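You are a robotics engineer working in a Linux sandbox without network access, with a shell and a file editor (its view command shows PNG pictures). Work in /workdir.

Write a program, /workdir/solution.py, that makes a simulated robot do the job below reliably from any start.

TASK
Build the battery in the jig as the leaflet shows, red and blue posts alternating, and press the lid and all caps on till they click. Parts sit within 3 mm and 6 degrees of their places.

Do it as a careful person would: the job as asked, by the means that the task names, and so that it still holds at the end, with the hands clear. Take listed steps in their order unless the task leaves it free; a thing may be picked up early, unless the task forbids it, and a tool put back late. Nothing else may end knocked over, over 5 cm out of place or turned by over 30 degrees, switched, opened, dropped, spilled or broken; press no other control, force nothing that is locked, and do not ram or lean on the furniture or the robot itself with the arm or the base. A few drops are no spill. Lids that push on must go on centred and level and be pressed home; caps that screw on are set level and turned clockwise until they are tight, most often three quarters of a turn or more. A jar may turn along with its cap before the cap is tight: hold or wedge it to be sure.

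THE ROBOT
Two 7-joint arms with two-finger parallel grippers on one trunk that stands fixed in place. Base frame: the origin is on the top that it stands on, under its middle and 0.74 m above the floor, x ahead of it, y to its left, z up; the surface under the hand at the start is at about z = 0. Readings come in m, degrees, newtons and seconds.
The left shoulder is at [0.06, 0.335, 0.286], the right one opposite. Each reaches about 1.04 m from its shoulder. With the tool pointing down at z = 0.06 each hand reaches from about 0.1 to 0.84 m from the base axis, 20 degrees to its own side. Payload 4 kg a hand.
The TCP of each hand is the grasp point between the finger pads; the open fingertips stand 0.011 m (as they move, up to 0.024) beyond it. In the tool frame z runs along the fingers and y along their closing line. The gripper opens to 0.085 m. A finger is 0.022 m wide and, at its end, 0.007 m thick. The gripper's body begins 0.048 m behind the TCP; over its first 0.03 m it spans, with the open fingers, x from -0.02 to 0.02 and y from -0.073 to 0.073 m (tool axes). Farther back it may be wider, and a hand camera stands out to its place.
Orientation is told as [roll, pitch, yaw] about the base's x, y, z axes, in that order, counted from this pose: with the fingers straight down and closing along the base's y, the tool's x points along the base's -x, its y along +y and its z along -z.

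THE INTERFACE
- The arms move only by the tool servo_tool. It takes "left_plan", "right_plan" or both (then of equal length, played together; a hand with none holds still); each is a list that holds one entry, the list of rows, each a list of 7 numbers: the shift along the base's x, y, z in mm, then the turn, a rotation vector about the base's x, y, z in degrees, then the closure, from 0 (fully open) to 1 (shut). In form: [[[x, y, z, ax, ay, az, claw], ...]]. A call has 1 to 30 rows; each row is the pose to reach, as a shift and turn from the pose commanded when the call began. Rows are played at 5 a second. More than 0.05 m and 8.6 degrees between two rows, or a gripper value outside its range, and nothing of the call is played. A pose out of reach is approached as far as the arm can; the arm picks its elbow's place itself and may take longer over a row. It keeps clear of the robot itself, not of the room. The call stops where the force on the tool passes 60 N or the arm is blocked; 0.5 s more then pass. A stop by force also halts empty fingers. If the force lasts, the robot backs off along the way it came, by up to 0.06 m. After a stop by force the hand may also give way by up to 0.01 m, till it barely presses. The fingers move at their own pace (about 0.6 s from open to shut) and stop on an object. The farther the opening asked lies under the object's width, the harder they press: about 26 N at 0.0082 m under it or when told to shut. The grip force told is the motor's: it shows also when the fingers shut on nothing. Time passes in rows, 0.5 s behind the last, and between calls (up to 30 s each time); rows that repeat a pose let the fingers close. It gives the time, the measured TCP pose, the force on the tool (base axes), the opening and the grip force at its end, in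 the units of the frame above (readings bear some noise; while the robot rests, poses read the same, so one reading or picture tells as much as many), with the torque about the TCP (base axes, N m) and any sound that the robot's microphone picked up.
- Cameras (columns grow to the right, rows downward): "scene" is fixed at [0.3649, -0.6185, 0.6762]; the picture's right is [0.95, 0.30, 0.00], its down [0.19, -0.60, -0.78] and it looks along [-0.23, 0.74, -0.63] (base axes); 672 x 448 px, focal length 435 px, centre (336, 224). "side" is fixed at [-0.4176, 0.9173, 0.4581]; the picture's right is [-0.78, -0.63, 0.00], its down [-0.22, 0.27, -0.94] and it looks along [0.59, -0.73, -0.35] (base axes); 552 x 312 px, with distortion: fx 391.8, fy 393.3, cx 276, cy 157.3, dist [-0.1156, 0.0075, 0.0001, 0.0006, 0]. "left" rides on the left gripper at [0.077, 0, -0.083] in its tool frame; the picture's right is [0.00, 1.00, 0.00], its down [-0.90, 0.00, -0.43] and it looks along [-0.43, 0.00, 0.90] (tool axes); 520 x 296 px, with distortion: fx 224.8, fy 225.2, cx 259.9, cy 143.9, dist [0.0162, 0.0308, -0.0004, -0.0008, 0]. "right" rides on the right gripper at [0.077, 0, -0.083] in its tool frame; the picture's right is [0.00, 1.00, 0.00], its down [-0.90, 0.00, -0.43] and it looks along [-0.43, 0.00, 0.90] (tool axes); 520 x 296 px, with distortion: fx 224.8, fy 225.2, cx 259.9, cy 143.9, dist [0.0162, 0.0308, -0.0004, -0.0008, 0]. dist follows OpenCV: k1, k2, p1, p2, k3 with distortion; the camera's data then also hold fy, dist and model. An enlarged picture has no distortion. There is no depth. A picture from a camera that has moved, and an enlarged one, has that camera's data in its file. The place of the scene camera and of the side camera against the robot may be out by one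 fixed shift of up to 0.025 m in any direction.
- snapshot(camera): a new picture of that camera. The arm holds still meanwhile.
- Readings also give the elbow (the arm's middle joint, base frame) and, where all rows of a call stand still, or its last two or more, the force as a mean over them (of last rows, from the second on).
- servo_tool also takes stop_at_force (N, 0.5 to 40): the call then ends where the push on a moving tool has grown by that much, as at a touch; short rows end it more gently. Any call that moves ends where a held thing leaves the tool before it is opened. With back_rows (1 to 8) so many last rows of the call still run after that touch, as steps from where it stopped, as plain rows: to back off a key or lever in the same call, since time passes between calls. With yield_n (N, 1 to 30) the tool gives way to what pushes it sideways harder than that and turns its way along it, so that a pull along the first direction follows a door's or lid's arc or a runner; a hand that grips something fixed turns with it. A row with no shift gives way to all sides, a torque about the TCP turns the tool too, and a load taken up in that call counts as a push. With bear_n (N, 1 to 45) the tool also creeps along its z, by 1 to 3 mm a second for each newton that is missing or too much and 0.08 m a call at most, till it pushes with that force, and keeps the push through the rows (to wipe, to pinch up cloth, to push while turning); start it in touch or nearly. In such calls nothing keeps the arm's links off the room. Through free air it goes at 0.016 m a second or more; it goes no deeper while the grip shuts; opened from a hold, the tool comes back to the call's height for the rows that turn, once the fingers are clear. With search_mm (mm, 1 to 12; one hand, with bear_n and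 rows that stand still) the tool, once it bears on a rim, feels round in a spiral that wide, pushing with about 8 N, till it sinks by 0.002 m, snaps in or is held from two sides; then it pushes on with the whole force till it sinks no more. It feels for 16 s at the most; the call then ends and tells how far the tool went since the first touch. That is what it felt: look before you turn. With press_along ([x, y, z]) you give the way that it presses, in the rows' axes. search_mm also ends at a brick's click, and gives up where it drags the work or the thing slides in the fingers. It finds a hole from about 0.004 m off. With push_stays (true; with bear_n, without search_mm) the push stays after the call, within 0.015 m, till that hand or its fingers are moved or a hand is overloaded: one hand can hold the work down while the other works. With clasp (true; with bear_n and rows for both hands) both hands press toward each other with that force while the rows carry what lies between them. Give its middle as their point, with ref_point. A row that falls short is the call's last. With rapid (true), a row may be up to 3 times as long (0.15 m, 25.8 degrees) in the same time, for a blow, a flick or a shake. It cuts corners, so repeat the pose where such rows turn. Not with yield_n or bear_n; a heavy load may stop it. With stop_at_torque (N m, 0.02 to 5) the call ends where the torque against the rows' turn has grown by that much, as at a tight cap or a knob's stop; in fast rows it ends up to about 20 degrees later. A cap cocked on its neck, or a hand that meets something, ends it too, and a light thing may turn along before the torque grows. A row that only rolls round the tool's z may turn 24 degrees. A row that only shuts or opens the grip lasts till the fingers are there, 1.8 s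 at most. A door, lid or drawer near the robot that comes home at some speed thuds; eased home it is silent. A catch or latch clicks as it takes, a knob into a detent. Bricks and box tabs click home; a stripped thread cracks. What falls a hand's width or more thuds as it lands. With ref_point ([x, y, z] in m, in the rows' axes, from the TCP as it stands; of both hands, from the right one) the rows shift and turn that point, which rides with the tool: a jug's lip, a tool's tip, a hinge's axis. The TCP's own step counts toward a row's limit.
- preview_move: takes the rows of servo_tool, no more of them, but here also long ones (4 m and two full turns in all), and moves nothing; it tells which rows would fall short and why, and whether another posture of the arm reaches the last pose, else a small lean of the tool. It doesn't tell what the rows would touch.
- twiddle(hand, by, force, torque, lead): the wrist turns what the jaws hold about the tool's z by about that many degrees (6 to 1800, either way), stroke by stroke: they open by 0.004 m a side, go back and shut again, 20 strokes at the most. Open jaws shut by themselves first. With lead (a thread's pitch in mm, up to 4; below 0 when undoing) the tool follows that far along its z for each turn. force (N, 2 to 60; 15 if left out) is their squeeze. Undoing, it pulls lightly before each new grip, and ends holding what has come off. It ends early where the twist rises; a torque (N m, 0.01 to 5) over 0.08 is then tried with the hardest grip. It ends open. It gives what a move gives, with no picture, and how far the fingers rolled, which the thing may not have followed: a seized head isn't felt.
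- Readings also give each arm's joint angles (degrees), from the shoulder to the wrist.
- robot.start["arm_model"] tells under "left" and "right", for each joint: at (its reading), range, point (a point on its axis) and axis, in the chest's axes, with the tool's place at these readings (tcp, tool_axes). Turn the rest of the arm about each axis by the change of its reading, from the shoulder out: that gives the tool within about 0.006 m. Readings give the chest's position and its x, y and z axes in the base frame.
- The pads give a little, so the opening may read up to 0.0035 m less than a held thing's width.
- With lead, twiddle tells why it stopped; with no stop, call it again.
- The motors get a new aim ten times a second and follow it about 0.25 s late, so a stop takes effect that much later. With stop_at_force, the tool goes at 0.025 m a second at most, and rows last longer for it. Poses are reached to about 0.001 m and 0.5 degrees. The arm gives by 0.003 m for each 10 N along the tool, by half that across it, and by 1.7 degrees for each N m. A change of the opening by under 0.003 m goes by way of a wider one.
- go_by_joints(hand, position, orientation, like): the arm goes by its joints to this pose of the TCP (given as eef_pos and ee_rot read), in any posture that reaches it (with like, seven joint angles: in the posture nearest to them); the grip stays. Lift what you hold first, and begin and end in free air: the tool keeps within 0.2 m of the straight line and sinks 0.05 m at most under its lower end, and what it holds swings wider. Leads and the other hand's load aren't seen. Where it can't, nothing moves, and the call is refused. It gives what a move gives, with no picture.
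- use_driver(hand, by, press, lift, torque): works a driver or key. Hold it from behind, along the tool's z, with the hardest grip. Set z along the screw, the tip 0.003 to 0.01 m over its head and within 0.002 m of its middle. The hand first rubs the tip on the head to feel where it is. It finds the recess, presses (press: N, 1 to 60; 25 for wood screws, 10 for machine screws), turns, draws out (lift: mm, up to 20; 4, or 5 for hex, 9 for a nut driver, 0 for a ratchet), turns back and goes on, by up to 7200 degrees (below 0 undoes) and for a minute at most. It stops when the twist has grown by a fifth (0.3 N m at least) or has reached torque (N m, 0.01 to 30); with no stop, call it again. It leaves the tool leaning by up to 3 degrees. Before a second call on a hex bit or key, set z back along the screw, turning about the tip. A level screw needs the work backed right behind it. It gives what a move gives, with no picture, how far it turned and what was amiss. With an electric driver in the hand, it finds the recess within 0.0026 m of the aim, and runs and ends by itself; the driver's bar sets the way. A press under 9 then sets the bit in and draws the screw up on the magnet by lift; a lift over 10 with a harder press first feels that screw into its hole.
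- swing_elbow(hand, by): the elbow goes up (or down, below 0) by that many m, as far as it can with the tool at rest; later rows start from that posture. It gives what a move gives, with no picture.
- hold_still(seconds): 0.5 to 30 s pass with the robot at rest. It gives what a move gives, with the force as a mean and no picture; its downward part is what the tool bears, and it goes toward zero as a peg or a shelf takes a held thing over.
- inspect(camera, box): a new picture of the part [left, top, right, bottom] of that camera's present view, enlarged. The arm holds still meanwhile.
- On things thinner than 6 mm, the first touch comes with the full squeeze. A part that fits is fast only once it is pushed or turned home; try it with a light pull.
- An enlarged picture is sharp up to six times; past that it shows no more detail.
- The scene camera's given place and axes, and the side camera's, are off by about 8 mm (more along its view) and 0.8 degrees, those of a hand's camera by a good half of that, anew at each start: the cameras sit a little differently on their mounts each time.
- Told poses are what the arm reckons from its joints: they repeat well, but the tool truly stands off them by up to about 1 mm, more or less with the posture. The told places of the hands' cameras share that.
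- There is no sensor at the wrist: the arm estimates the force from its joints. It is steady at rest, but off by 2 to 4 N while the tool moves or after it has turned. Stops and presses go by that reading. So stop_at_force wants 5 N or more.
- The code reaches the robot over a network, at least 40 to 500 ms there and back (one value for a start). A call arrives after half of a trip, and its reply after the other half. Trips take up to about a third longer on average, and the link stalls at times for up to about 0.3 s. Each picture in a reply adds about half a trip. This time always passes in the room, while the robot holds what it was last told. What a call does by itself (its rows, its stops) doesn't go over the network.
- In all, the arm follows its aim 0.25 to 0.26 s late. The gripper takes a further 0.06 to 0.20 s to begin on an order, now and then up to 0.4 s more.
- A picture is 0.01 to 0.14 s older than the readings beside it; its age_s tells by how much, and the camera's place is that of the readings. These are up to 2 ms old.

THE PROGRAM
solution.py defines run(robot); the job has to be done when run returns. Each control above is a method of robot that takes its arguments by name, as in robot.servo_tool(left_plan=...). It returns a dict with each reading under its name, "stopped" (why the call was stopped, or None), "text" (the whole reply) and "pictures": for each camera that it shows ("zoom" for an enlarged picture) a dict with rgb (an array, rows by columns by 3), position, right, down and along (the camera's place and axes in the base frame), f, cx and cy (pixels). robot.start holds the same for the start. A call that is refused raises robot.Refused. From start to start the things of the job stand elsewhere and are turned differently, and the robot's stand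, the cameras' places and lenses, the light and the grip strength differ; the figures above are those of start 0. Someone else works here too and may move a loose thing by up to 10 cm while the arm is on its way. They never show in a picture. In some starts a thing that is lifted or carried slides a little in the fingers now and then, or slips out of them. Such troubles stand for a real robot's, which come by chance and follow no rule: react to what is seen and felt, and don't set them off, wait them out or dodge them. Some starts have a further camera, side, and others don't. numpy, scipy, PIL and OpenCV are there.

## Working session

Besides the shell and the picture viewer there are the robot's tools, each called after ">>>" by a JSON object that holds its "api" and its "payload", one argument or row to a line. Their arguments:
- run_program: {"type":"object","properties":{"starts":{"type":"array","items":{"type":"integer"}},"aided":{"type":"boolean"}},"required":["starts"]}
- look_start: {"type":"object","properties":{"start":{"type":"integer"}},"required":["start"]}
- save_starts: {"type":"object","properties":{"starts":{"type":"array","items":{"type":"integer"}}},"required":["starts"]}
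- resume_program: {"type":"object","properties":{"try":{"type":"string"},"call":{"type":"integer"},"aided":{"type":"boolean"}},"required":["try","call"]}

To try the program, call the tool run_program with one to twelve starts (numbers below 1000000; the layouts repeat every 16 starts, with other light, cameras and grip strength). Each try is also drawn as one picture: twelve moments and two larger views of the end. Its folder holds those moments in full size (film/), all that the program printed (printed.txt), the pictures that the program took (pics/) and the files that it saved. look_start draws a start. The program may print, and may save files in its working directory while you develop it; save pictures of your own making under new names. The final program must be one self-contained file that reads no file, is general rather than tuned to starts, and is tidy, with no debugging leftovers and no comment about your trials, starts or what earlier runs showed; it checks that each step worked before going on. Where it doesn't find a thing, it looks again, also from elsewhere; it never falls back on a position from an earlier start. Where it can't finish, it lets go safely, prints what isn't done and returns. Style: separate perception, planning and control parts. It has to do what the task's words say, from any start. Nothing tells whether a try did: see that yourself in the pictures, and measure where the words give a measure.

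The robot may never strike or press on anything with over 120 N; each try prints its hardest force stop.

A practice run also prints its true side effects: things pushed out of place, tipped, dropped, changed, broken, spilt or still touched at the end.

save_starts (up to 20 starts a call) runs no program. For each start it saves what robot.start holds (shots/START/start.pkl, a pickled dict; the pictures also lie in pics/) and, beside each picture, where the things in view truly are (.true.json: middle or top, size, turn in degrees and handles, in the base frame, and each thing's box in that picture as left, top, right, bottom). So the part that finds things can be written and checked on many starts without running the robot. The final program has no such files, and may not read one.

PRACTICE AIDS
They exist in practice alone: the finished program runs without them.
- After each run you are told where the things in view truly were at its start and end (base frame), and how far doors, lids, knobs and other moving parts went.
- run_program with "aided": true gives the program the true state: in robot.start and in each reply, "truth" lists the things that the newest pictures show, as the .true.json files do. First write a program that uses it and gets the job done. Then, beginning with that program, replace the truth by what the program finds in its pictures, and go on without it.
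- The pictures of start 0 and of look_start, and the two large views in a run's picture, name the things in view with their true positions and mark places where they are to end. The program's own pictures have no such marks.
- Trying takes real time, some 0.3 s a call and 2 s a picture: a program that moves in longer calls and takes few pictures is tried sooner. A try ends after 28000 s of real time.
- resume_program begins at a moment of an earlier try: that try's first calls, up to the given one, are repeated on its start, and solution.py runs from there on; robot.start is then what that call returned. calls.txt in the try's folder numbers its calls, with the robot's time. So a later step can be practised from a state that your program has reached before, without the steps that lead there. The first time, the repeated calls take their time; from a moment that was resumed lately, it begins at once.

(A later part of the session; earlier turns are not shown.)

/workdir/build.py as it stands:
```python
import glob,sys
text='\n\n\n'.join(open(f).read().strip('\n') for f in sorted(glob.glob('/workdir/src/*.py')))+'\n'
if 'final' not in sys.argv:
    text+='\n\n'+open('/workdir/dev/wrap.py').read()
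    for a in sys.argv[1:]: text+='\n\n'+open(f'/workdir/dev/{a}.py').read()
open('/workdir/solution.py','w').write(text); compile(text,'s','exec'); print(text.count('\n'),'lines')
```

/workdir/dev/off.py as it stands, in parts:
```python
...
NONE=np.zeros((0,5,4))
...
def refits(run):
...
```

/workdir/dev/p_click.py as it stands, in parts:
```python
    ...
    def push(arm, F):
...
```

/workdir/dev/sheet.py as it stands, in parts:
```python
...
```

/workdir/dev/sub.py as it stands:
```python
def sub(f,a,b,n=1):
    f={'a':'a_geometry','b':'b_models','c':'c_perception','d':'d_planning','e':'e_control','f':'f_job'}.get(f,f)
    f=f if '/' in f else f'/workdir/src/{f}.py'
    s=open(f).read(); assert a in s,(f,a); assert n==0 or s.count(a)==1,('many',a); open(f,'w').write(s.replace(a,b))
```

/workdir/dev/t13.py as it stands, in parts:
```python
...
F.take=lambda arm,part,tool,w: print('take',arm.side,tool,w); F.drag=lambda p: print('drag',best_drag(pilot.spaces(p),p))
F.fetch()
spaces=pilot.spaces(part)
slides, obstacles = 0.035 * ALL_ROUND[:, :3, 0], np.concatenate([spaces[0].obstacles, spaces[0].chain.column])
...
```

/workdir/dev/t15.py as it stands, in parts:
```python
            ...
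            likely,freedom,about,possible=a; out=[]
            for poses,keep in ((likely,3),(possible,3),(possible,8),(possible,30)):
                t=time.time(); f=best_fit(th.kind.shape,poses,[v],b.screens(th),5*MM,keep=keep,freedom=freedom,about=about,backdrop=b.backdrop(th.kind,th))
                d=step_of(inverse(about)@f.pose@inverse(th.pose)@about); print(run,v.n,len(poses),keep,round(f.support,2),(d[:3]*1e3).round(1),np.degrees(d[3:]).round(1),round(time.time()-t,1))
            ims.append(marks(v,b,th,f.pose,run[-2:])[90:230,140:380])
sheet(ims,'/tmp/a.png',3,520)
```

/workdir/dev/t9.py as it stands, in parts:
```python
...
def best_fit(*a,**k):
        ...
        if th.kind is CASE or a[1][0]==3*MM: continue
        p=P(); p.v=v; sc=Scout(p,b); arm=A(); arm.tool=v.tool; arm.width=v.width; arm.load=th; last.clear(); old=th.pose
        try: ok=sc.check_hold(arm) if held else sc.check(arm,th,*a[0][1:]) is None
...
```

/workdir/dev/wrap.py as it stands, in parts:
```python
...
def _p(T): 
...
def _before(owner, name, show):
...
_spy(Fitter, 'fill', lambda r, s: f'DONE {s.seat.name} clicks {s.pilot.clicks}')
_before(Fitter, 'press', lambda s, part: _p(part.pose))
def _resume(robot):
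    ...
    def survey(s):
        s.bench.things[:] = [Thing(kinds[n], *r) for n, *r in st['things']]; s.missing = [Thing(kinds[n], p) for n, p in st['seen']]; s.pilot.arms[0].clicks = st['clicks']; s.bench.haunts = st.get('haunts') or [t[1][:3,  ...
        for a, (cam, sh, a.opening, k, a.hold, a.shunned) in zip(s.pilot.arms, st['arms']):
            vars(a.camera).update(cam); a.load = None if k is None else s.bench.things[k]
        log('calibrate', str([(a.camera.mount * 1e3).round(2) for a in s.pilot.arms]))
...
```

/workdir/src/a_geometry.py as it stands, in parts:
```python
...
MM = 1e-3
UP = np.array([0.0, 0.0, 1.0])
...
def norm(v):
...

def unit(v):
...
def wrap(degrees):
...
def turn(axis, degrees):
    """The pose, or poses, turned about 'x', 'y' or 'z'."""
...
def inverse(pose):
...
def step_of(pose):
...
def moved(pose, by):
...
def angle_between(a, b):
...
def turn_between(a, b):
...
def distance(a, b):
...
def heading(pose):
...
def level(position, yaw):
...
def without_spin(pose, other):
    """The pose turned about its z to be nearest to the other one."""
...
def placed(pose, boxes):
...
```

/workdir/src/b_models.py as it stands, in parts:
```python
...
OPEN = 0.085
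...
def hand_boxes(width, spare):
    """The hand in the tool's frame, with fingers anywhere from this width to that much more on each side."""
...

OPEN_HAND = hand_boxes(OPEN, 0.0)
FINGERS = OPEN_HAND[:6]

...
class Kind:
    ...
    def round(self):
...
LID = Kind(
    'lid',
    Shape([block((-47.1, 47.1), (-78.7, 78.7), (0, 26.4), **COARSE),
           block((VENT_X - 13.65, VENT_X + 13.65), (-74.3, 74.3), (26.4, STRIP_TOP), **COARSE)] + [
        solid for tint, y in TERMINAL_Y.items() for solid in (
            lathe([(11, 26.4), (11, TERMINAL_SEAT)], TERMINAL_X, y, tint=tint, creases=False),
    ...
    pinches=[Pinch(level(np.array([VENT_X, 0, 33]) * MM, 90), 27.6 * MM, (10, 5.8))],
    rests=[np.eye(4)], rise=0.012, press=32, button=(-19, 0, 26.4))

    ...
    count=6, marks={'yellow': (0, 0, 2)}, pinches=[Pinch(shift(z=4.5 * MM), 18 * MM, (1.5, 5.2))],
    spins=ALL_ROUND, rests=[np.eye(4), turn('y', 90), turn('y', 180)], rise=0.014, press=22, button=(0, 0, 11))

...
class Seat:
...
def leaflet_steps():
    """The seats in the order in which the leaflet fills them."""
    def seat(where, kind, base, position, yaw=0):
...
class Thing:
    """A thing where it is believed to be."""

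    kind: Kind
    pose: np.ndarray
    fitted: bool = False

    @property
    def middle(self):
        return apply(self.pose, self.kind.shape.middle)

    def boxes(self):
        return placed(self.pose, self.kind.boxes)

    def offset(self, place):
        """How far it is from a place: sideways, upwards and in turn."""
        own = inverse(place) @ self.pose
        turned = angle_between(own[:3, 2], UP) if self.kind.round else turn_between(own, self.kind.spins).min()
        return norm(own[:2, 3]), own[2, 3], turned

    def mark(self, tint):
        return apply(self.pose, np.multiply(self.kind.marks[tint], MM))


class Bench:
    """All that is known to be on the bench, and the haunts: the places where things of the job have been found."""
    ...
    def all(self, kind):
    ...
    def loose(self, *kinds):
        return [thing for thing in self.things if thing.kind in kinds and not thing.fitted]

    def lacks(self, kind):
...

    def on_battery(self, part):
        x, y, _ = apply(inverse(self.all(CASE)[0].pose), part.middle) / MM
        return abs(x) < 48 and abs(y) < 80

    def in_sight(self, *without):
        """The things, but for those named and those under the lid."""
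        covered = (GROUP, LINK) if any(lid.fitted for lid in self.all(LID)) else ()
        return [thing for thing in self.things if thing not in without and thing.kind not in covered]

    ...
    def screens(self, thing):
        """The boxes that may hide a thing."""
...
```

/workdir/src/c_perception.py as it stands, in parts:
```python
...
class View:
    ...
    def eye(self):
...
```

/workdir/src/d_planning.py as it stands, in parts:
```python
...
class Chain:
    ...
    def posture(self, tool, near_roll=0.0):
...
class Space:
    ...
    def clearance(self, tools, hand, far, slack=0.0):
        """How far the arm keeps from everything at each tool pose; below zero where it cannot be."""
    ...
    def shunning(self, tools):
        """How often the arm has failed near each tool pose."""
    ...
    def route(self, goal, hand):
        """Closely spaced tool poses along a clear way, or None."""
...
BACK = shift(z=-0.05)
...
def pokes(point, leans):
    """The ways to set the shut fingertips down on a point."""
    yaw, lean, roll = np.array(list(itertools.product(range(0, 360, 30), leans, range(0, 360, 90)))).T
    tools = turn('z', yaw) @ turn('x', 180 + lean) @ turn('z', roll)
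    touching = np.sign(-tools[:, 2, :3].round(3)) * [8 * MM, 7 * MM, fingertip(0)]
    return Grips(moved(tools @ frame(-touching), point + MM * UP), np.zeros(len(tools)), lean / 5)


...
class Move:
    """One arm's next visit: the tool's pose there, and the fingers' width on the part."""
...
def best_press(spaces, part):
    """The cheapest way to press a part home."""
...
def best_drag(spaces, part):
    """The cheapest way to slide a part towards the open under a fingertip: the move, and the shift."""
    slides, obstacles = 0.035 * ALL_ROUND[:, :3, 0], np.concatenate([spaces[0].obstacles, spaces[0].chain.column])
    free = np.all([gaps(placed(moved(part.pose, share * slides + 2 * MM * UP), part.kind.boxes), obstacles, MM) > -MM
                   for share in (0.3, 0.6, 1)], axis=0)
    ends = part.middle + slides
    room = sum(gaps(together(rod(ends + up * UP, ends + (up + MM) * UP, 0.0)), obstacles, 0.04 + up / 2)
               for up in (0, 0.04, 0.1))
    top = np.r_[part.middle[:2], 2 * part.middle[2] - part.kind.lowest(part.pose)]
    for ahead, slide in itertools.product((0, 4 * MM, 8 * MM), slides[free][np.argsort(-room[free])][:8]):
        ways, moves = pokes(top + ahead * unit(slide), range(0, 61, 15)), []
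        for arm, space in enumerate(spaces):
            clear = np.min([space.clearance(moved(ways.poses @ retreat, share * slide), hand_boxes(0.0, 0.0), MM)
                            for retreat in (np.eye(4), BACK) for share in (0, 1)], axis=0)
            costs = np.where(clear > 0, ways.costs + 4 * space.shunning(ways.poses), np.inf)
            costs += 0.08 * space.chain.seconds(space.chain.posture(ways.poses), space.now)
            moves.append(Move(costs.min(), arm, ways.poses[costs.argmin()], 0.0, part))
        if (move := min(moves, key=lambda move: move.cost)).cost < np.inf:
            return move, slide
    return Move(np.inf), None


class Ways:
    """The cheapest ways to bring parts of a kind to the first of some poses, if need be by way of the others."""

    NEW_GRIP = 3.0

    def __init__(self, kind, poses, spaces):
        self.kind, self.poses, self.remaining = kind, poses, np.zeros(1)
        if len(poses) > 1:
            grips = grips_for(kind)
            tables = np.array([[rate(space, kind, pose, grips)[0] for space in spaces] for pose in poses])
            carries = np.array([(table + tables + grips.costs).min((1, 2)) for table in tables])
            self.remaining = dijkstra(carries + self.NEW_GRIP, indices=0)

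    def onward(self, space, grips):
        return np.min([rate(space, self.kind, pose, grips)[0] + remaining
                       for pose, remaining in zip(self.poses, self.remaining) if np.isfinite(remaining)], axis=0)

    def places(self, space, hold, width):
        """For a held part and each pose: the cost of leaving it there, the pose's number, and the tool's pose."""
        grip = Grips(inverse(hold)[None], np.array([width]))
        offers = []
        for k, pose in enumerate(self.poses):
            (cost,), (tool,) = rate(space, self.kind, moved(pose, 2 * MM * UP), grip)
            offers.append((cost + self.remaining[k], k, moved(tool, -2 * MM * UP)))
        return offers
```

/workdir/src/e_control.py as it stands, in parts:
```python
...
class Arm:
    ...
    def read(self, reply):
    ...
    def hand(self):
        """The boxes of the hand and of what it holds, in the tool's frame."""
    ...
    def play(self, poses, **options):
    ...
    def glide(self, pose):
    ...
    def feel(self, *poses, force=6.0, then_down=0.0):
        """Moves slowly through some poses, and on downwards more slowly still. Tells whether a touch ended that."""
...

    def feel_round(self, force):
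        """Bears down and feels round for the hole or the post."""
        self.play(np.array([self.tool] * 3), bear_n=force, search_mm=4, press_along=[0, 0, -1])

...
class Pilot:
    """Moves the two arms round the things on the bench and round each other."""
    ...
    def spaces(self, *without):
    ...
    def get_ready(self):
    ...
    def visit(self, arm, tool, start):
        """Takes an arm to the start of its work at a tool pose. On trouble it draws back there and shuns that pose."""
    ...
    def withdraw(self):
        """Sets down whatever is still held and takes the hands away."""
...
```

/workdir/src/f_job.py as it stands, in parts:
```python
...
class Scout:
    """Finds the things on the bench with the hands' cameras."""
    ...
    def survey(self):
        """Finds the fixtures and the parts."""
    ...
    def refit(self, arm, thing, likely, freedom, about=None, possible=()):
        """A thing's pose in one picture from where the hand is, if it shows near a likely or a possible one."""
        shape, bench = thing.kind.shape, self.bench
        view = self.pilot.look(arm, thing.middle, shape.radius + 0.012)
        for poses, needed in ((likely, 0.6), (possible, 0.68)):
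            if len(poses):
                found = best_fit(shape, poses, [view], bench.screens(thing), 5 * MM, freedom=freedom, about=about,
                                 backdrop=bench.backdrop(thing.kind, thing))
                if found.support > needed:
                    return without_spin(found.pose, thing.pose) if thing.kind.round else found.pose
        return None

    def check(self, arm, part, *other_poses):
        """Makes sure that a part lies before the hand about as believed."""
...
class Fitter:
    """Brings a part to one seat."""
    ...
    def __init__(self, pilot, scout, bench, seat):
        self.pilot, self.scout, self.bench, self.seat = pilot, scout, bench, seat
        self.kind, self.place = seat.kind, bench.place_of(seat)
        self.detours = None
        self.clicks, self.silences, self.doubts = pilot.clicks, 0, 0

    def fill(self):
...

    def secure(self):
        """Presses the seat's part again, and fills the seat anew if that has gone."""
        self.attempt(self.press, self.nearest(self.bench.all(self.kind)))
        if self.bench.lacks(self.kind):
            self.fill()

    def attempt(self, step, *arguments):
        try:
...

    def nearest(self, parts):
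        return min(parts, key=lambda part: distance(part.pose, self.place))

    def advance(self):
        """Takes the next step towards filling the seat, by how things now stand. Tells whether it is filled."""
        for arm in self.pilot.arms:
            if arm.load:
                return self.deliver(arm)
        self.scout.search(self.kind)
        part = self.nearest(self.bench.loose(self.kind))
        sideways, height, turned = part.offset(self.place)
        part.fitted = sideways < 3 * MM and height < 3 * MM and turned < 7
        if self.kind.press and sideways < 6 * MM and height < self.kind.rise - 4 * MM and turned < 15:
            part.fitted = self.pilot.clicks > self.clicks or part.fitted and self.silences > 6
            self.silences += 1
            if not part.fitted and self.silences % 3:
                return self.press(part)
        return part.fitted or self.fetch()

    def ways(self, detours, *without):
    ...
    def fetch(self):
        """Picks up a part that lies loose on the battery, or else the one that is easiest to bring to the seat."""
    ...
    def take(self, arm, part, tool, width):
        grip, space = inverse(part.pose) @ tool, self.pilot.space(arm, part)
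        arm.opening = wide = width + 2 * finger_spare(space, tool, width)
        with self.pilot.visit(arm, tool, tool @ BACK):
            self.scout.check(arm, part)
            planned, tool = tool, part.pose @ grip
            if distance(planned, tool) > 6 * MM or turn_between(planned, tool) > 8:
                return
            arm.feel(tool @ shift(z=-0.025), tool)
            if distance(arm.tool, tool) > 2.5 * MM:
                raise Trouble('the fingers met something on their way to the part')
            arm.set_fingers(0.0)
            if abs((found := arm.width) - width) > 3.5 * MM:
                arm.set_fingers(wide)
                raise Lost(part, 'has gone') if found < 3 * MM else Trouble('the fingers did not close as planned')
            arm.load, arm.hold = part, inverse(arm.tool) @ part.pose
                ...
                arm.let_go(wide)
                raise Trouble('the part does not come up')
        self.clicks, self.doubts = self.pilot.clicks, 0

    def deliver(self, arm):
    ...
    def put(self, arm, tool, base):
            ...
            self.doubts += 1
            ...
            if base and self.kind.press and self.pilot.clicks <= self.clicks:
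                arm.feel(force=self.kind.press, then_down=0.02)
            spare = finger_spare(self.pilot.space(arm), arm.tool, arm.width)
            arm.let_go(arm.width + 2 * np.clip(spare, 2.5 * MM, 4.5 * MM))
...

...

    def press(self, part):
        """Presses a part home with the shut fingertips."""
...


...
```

View /tmp/a.png

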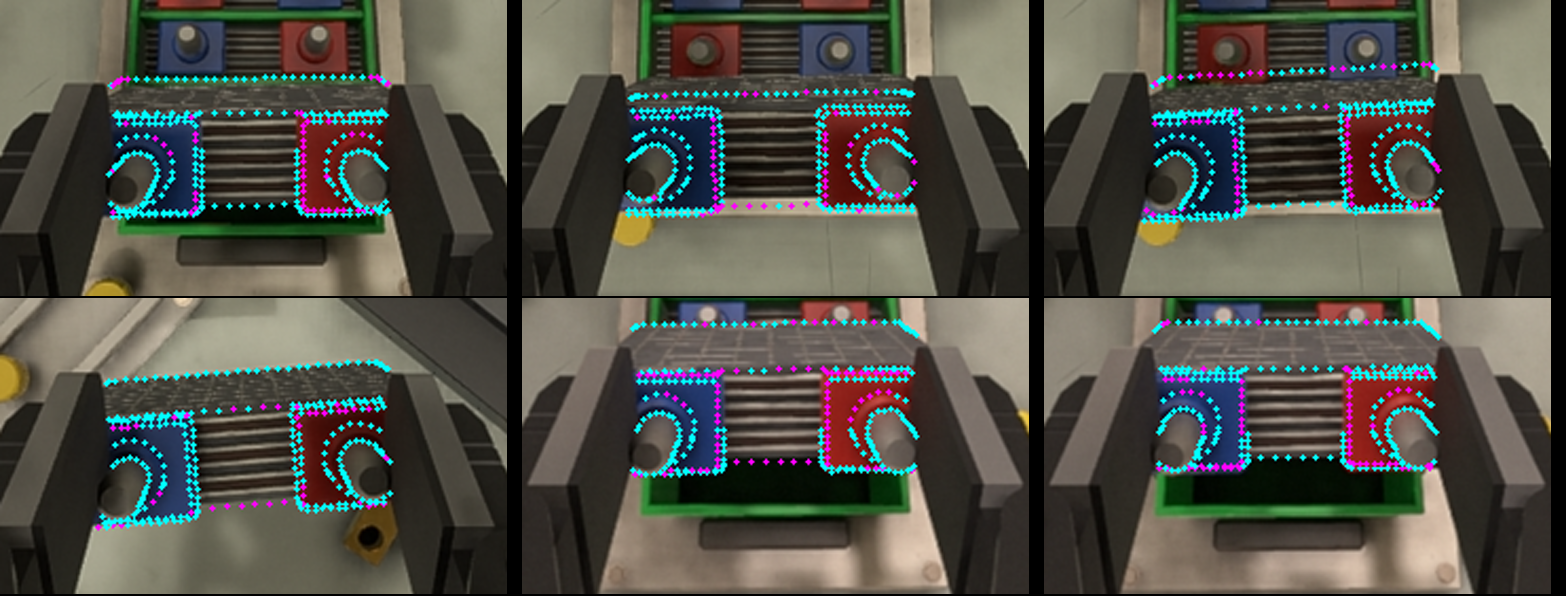

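```bash
cd /workdir && python3 - <<'E'
exec(open('dev/sub.py').read())
sub('f','''        for poses, needed in ((likely, 0.6), (possible, 0.68)):
            if len(poses):
                found = best_fit(shape, poses, [view], bench.screens(thing), 5 * MM, freedom=freedom, about=about,
                                 backdrop=bench.backdrop(thing.kind, thing))
                if found.support > needed:
                    return without_spin(found.pose, thing.pose) if thing.kind.round else found.pose
        return None
''','''        pose, needed = None, 0.6
        for poses in (likely, possible):
            if len(poses) and needed < 0.83:
                found = best_fit(shape, poses, [view], bench.screens(thing), 5 * MM, keep=8, freedom=freedom,
                                 about=about, backdrop=bench.backdrop(thing.kind, thing))
                if found.support > needed:
                    pose = without_spin(found.pose, thing.pose) if thing.kind.round else found.pose
                needed = max(found.support + 0.08, 0.64)
        return pose
''')
sub('f','''    def secure(self):
        """Presses the seat's part again, and fills the seat anew if that has gone."""
        self.attempt(self.press, self.nearest(self.bench.all(self.kind)))
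        if self.bench.lacks(self.kind):
            self.fill()

''','')
sub('f','''    def nearest(self, parts):
        return min(parts, key=lambda part: distance(part.pose, self.place))

''','')
sub('f','''        part = self.nearest(self.bench.loose(self.kind))
        sideways, height, turned = part.offset(self.place)
        part.fitted = sideways < 3 * MM and height < 3 * MM and turned < 7
        if self.kind.press and sideways < 6 * MM and height < self.kind.rise - 4 * MM and turned < 15:
            part.fitted = self.pilot.clicks > self.clicks or part.fitted and self.silences > 6
            self.silences += 1
            if not part.fitted and self.silences % 3:
                return self.press(part)
        return part.fitted or self.fetch()
''','''        part = min(self.bench.loose(self.kind), key=lambda part: distance(part.pose, self.place))
        if self.kind.press and part.within(self.place, 6 * MM, self.kind.rise - 4 * MM, 15):
            self.pressings += 1
            self.secure(part)
            part.fitted = self.pilot.clicks > self.clicks or self.pressings > 2 and part.within(self.place)
        else:
            part.fitted = part.within(self.place)
        return part.fitted or self.fetch()
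''')
sub('f','self.clicks, self.silences, self.doubts = pilot.clicks, 0, 0','self.clicks, self.pressings, self.doubts = pilot.clicks, 0, 0')
sub('f','        self.clicks, self.doubts = self.pilot.clicks, 0\n','        self.doubts = 0\n')
sub('f','                arm.feel(force=self.kind.press, then_down=0.02)\n','                arm.push(self.kind.press)\n')
s=open('src/f_job.py').read(); i=s.index('    def press(self, part):')
open('src/f_job.py','w').write(s[:i]+'''    def secure(self, part):
        """Presses the part, and the earlier ones that may have come loose under it, while a click is missing."""
        earlier = [other for other in self.bench.things if other.fitted and other.kind.press]
        parts = [part] + sorted(earlier, key=lambda other: other.kind is not LID)
        for harder, other in itertools.product((2, 10, 2), parts):
            if self.pilot.clicks < len(parts):
                self.press(other, other.kind.press + harder * min(self.pressings, 2))

    def press(self, part, force):
        """Presses a part home with the shut fingertips, if a hand gets at it."""
        move = best_press(self.pilot.spaces(part), part)
        if move.cost == np.inf:
            return
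        arm = self.pilot.arms[move.arm]
        arm.opening = 0.0
        with self.pilot.visit(arm, move.tool, move.tool @ BACK):
            arm.feel(moved(move.tool, 3 * MM * UP), then_down=0.015)
            arm.push(force)
            part.pose = moved(part.pose, (arm.tool[2, 3] - move.tool[2, 3] + MM) * UP)
        arm.glide(move.tool @ BACK)
        self.scout.check(arm, part, level(part.pose[:3, 3], heading(part.pose)))


def run(robot):
    bench, steps = Bench(), leaflet_steps()
    pilot = Pilot(robot, bench)
    scout = Scout(pilot, bench)
    try:
        pilot.get_ready()
        scout.survey()
        for _ in range(2 * len(steps)):
            if empty := bench.empty(steps):
                Fitter(pilot, scout, bench, empty[0]).fill()
    except (Hopeless, Trouble, robot.Refused) as reason:
        print(f'Stopped: {reason}.')
    pilot.withdraw()
    silent = sum(seat.kind.press > 0 for seat in steps) - pilot.clicks
    if empty := bench.empty(steps):
        print(f'Not done: {", ".join(seat.name for seat in empty)}.')
    elif silent > 0:
        print(f'Not done: all parts are in place, but {silent} of the lid and caps gave no lasting click.')
    else:
        print('The battery is built.')
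''')
sub('b','''    def offset(self, place):
        """How far it is from a place: sideways, upwards and in turn."""
        own = inverse(place) @ self.pose
        turned = angle_between(own[:3, 2], UP) if self.kind.round else turn_between(own, self.kind.spins).min()
        return norm(own[:2, 3]), own[2, 3], turned
''','''    def within(self, place, sideways=3 * MM, upwards=3 * MM, degrees=6):
        own = inverse(place) @ self.pose
        turned = angle_between(own[:3, 2], UP) if self.kind.round else turn_between(own, self.kind.spins).min()
        return norm(own[:2, 3]) < sideways and own[2, 3] < upwards and turned < degrees
''')
sub('b','''    def on_battery(self, part):''','''    def empty(self, seats):
        return [seat for seat in seats if not any(thing.seat is seat for thing in self.things)]

    def on_battery(self, part):''')
sub('b','''    fitted: bool = False
''','''    seat: Seat = None
''')
sub('b','"""A thing where it is believed to be."""','"""A thing where it is believed to be, with the seat that it fills."""')
sub('b','not thing.fitted]','not thing.seat]')
sub('b','any(lid.fitted for','any(lid.seat for')
sub('f','other.fitted and','other.seat and')
sub('f','''            part.fitted = self.pilot.clicks > self.clicks or self.pressings > 2 and part.within(self.place)
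        else:
            part.fitted = part.within(self.place)
        return part.fitted or self.fetch()
''','''            filled = self.pilot.clicks > self.clicks or self.pressings > 2 and part.within(self.place)
        else:
            filled = part.within(self.place)
        if filled:
            part.seat = self.seat
        return filled or self.fetch()
''')
sub('e','''    def feel_round(self, force):''','''    def push(self, force):
        """Bears down, from a touch, so slowly that the force (N) is hardly overshot."""
        depths = np.linspace(0, 0.012 + 0.4 * MM * force, 31)[1:, None]
        self.play(moved(self.tool, -depths * UP), stop_at_force=min(force, 40))

    def feel_round(self, force):''')
sub('b','press=32,','press=24,'); sub('b','press=22,','press=14,',0)
sub('dev/wrap.py','t.fitted','t.seat and t.seat.name',0)
sub('dev/wrap.py',"_before(Fitter, 'press', lambda s, part: _p(part.pose))","_before(Fitter, 'press', lambda s, part, F: f'{part.kind.name} {_p(part.pose)} {F} N')")
sub('dev/wrap.py',"[Thing(kinds[n], *r) for n, *r in st['things']]","[Thing(kinds[n], p, next((x for x in steps if x.name == f), f)) for n, p, f in st['things']]")
E
grep -n "fitted" src/*.py; python3 dev/t9.py 021_start20 021_start27 021_start25 021_start30 021_start28
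```

```text
021_start20 235 plate group held [0.57, 0.8] was ok [-0.4 16.4  0.9] 13
021_start20 273 plate group held [0.57, 0.82] was ok [ 0.4 16.6  0.4] 13
021_start20 309 plate group held [0.65, 0.81] was ok [ 0.4 22.   0.9] 18
021_start20 312 plate group held [0.66, 0.79] was ok [-0.2  8.1 -0.9] 6
021_start20 326 plate group held [0.63, 0.85] was ok [6.  8.8 1.3] 9
021_start20 331 plate group  [0.37, 0.94] was ok [4.8 5.9 0. ] 3
021_start20 460 vent cap held [0.65, 0.74] was ok [ 1.2 -0.9 -0.6] 0
021_start20 476 vent cap held [0.64, 0.76] was ok [-0.2  1.2  2.7] 4
021_start27 251 plate group held [0.52, 0.65] was NONE [-0.5 30.8  5.7] 24
021_start27 253 plate group held [0.41, 0.66] was NONE [-1.3 31.2  6. ] 24
021_start27 255 plate group held [0.39, 0.71] was ok [20.9 22.1  6.1] 24
021_start27 496 blue terminal cap  [0.66, 0.71] was ok [-2.3 -0.8 -0.4] 0
021_start25 182 plate group held [0.63, 0.63] was ok [-0.2  1.1 -1.3] 1
021_start25 207 plate group held [0.65, 0.65] was ok [-0.4  0.8 -2.2] 1
021_start30 221 plate group  [0.46, 0.91] was ok [ 2.   6.1 -0.3] 0
021_start30 228 plate group held [0.4, 0.84] was ok [ -0.1  -0.  -13.6] 0
021_start30 319 cell link  [0.0, 0.0] was NONE [0. 0. 0.] 0
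021_start28 200 plate group held [0.56, 0.8] was ok [ -1.1 -18.8   1. ] 14
021_start28 283 cell link  [0.16, 0.2] was NONE [0. 0. 0.] 0
('te group', False) 87 [0.37 0.76 0.83]
('te group', True) 52 [0.39 0.57 0.8 ]
('ell link', False) 59 [0.   0.8  0.98]
('ell link', True) 29 [0.75 0.88 0.96]
('lid', False) 9 [0.84 0.88 0.93]
('lid', True) 4 [0.86 0.87 0.91]
('vent cap', False) 68 [0.76 0.89 1.  ]
('vent cap', True) 29 [0.64 0.72 0.93]
('inal cap', False) 23 [0.66 0.77 0.98]
('inal cap', True) 9 [0.68 0.72 0.88]
```

```bash
cd /workdir && sed -i 's/ims.append(marks(v,b,th,f.pose,run\[-2:\])\[90:230,140:380\])/ims.append(marks(v,b,th,r,run[-2:])); ims.append(marks(v,b,th,f.pose,run[-2:]))/; s/,(possible,30))/)/; s/a.png.,3,520/a.png'"'"',2,520/' dev/t15.py && python3 dev/t15.py "{'021_start20':(460,476)}"
```

```text
021_start20 460 1 3 0.65 [ 2.5  0.5 -2.7] [ 0.2 -2.6  0.1] 0.0
021_start20 460 514 3 0.74 [-0.6  1.4  0.7] [-0.   0.5 18. ] 2.1
021_start20 460 514 8 0.74 [-0.6  1.4  0.7] [-0.   0.5 18. ] 1.1
021_start20 476 1 3 0.64 [-0.5  0.8 -0.5] [0.  0.1 0. ] 0.0
021_start20 476 514 3 0.76 [ 1.5  0.2 -2.6] [-2.4 -3.4 11.8] 1.2
021_start20 476 514 8 0.76 [ 1.5  0.2 -2.6] [-2.4 -3.4 11.8] 1.2
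```

View /tmp/a.png

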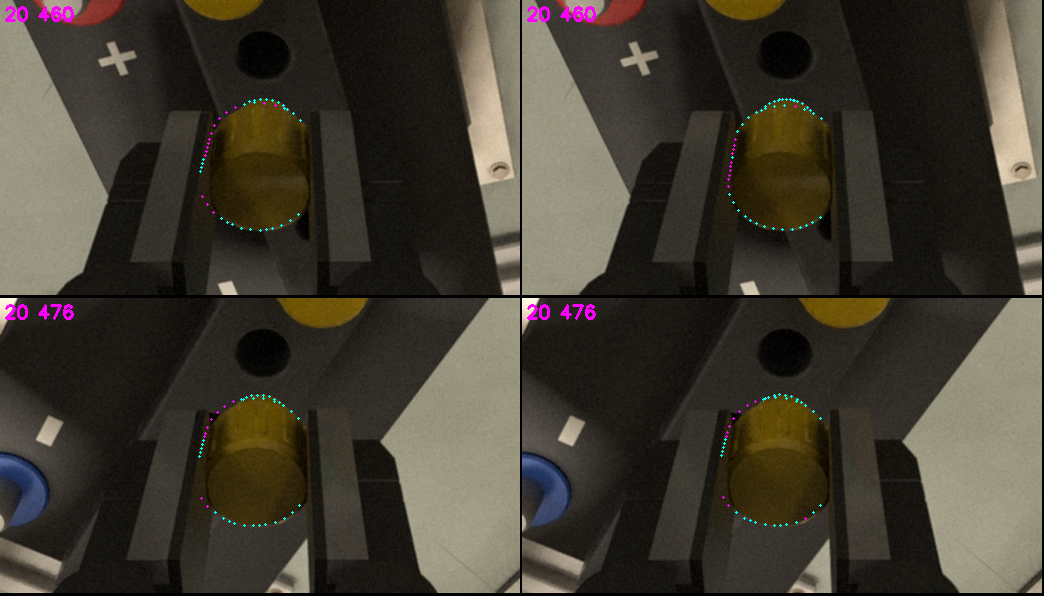

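```bash
cd /workdir && cat > dev/t16.py <<'E'
import sys; sys.path.insert(0,'dev')
from off import *
S={}
for run in sys.argv[1:]:
    for v,b,th,held,a,k,r in refits(run):
        if held and r is not None:
            likely,freedom,about,possible=a; row=[]
            for extra in (NONE,placed(v.tool,hand_boxes(v.width,0.)[:6])):
                f=best_fit(th.kind.shape,likely,[v],b.screens(th),5*MM,freedom=freedom,about=about,backdrop=np.concatenate([extra,b.backdrop(th.kind,th)]))
                d=step_of(inverse(about)@f.pose@inverse(th.pose)@about); row.append([f.support,*(d[:3]*1e3),np.degrees(d[4])])
            if row[0][0]>.6: S.setdefault(th.kind.name[-8:],[]).append(row)
for k,s in S.items():
    s=np.array(s); print(k,len(s))
    for i in (0,1): print('  sup',np.percentile(s[:,i,0],[0,10,50]).round(2),'|d| 50',np.percentile(abs(s[:,i,1:]),50,axis=0).round(2),'90',np.percentile(abs(s[:,i,1:]),90,axis=0).round(2),'max',abs(s[:,i,1:]).max(0).round(2))
E
python3 dev/t16.py 021_start{19,20,23,24,25,27,30}
```

```text
te group 64
  sup [0.63 0.74 0.81] |d| 50 [0.8  0.56 1.05 0.26] 90 [1.79 1.08 1.73 1.05] max [ 2.73  1.68  4.28 12.3 ]
  sup [0.63 0.74 0.8 ] |d| 50 [0.8  0.56 1.05 0.26] 90 [1.78 1.08 1.73 1.05] max [ 2.73  1.68  4.28 12.3 ]
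ell link 42
  sup [0.75 0.87 0.97] |d| 50 [0.73 0.55 0.8  0.9 ] 90 [2.04 1.22 1.85 2.23] max [2.66 1.99 2.16 4.24]
  sup [0.74 0.91 0.97] |d| 50 [0.82 0.54 0.92 0.77] 90 [1.91 1.19 1.87 2.12] max [2.67 1.99 2.18 4.24]
lid 7
  sup [0.86 0.88 0.96] |d| 50 [0.81 0.65 0.98 0.2 ] 90 [1.25 1.01 1.57 0.28] max [1.62 1.04 1.77 0.31]
  sup [0.86 0.88 0.96] |d| 50 [0.81 0.65 0.98 0.2 ] 90 [1.25 1.01 1.57 0.28] max [1.62 1.04 1.77 0.31]
vent cap 51
  sup [0.64 0.74 0.93] |d| 50 [0.45 0.53 0.78 0.61] 90 [1.26 1.1  1.77 2.64] max [ 2.45  2.12  2.72 11.32]
  sup [0.75 0.85 0.95] |d| 50 [0.4  0.51 0.66 0.61] 90 [1.12 1.19 1.69 3.33] max [ 1.58  2.11  2.31 11.54]
inal cap 13
  sup [0.68 0.73 0.85] |d| 50 [0.54 0.39 0.67 2.38] 90 [1.32 1.49 1.33 3.08] max [1.51 1.65 1.58 3.43]
  sup [0.84 0.85 0.9 ] |d| 50 [0.53 0.39 0.61 1.52] 90 [1.23 1.48 1.36 2.64] max [1.53 1.77 1.57 3.49]
```

```bash
cd /workdir && python3 - <<'E'
exec(open('dev/sub.py').read())
sub('f','''        pose, needed = None, 0.6
''','''        backdrop = np.concatenate([bench.backdrop(thing.kind, thing), placed(arm.tool, arm.hand()[:len(FINGERS)])])
        pose, needed = None, 0.6
''')
sub('f','''5 * MM, keep=8, freedom=freedom,
                                 about=about, backdrop=bench.backdrop(thing.kind, thing))''','''5 * MM, 8, backdrop, freedom=freedom,
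                                 about=about)''')
sub('dev/t9.py','arm.load=th;','arm.load=th; arm.hand=lambda: hand_boxes(v.width,0.);')
sub('d','itertools.product(range(0, 360, 30), leans,','itertools.product(range(0, 360, 15), leans,')
s=open('src/d_planning.py').read(); i=s.index('    for ahead, slide in'); j=s.index('class Ways:')
open('src/d_planning.py','w').write(s[:i]+'''    for ahead, slide in itertools.product((0, 4 * MM, 8 * MM), slides[free][np.argsort(-room[free])][:8]):
        ways, moves = pokes(top + ahead * unit(slide), range(0, 61, 6)), []
        for arm, space in enumerate(spaces):
            able = space.shunning(ways.poses) == 0
            for retreat, share in itertools.product((np.eye(4), BACK), (0, 1)):
                able[able] = space.clearance(moved(ways.poses[able] @ retreat, share * slide), SHUT_HAND, MM) > 0
            seconds = space.chain.seconds(space.chain.posture(ways.poses), space.now)
            costs = np.where(able, ways.costs + seconds, np.inf)
            moves.append(Move(costs.min(), arm, ways.poses[costs.argmin()], 0.0, part))
        if (move := min(moves, key=lambda move: move.cost)).cost < np.inf:
            return move, slide
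    return Move(np.inf), None


'''+s[j:])
sub('b','OPEN_HAND = hand_boxes(OPEN, 0.0)\n','OPEN_HAND, SHUT_HAND = hand_boxes(OPEN, 0.0), hand_boxes(0.0, 0.0)\n')
E
sed -i '/^spaces=pilot.spaces(part)/,$d' dev/t13.py; cat >> dev/t13.py <<'E'
for i in range(4):
    t=time.time(); m,sl=best_drag(pilot.spaces(part),part); print(time.time()-t,m.cost,m.arm,sl)
    if m.tool is None: break
    a=pilot.arms[m.arm]; print(m.tool[:3,2],m.tool[:3,3],a.chain.posture(m.tool),pilot.space(a).route(m.tool@BACK,SHUT_HAND) is not None,pilot.space(a).route(m.tool@BACK,OPEN_HAND) is not None); a.shunned.append(m.tool)
E
sed -i 's/^F.fetch()//' dev/t13.py; python3 dev/t13.py | tail -8
```

```text
0.534705638885498 14.918999717280844 0 [-0.0091 -0.0338  0.    ]
[-0.1923  0.7178 -0.6691] [0.0215 0.2635 0.0411] [ -85.8591   49.1384  136.1209  -11.8815   42.8436 -178.5448] True True
0.4744420051574707 15.056011995086289 0 [-0.0091 -0.0338  0.    ]
[-0.1923  0.7178 -0.6691] [0.0216 0.2628 0.0404] [-85.8342  49.2717 135.9844 -11.8536  42.8462 -88.549 ] True True
0.5210554599761963 16.457827950399576 0 [-0.0091 -0.0338  0.    ]
[ 0.5255  0.5255 -0.6691] [0.0089 0.2663 0.0404] [-133.3751   49.0455  132.1154    1.6554   46.8395  -90.0451] False False
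0.5849134922027588 18.187039994386915 0 [-0.0091 -0.0338  0.    ]
[ 0.5255  0.5255 -0.6691] [0.0089 0.2663 0.0404] [-133.3751   49.0455  132.1154    1.6554   46.8395   89.9549] False False
```

```bash
cd /workdir && python3 build.py && python3 -c "import solution"
```

```text
2190 lines
```

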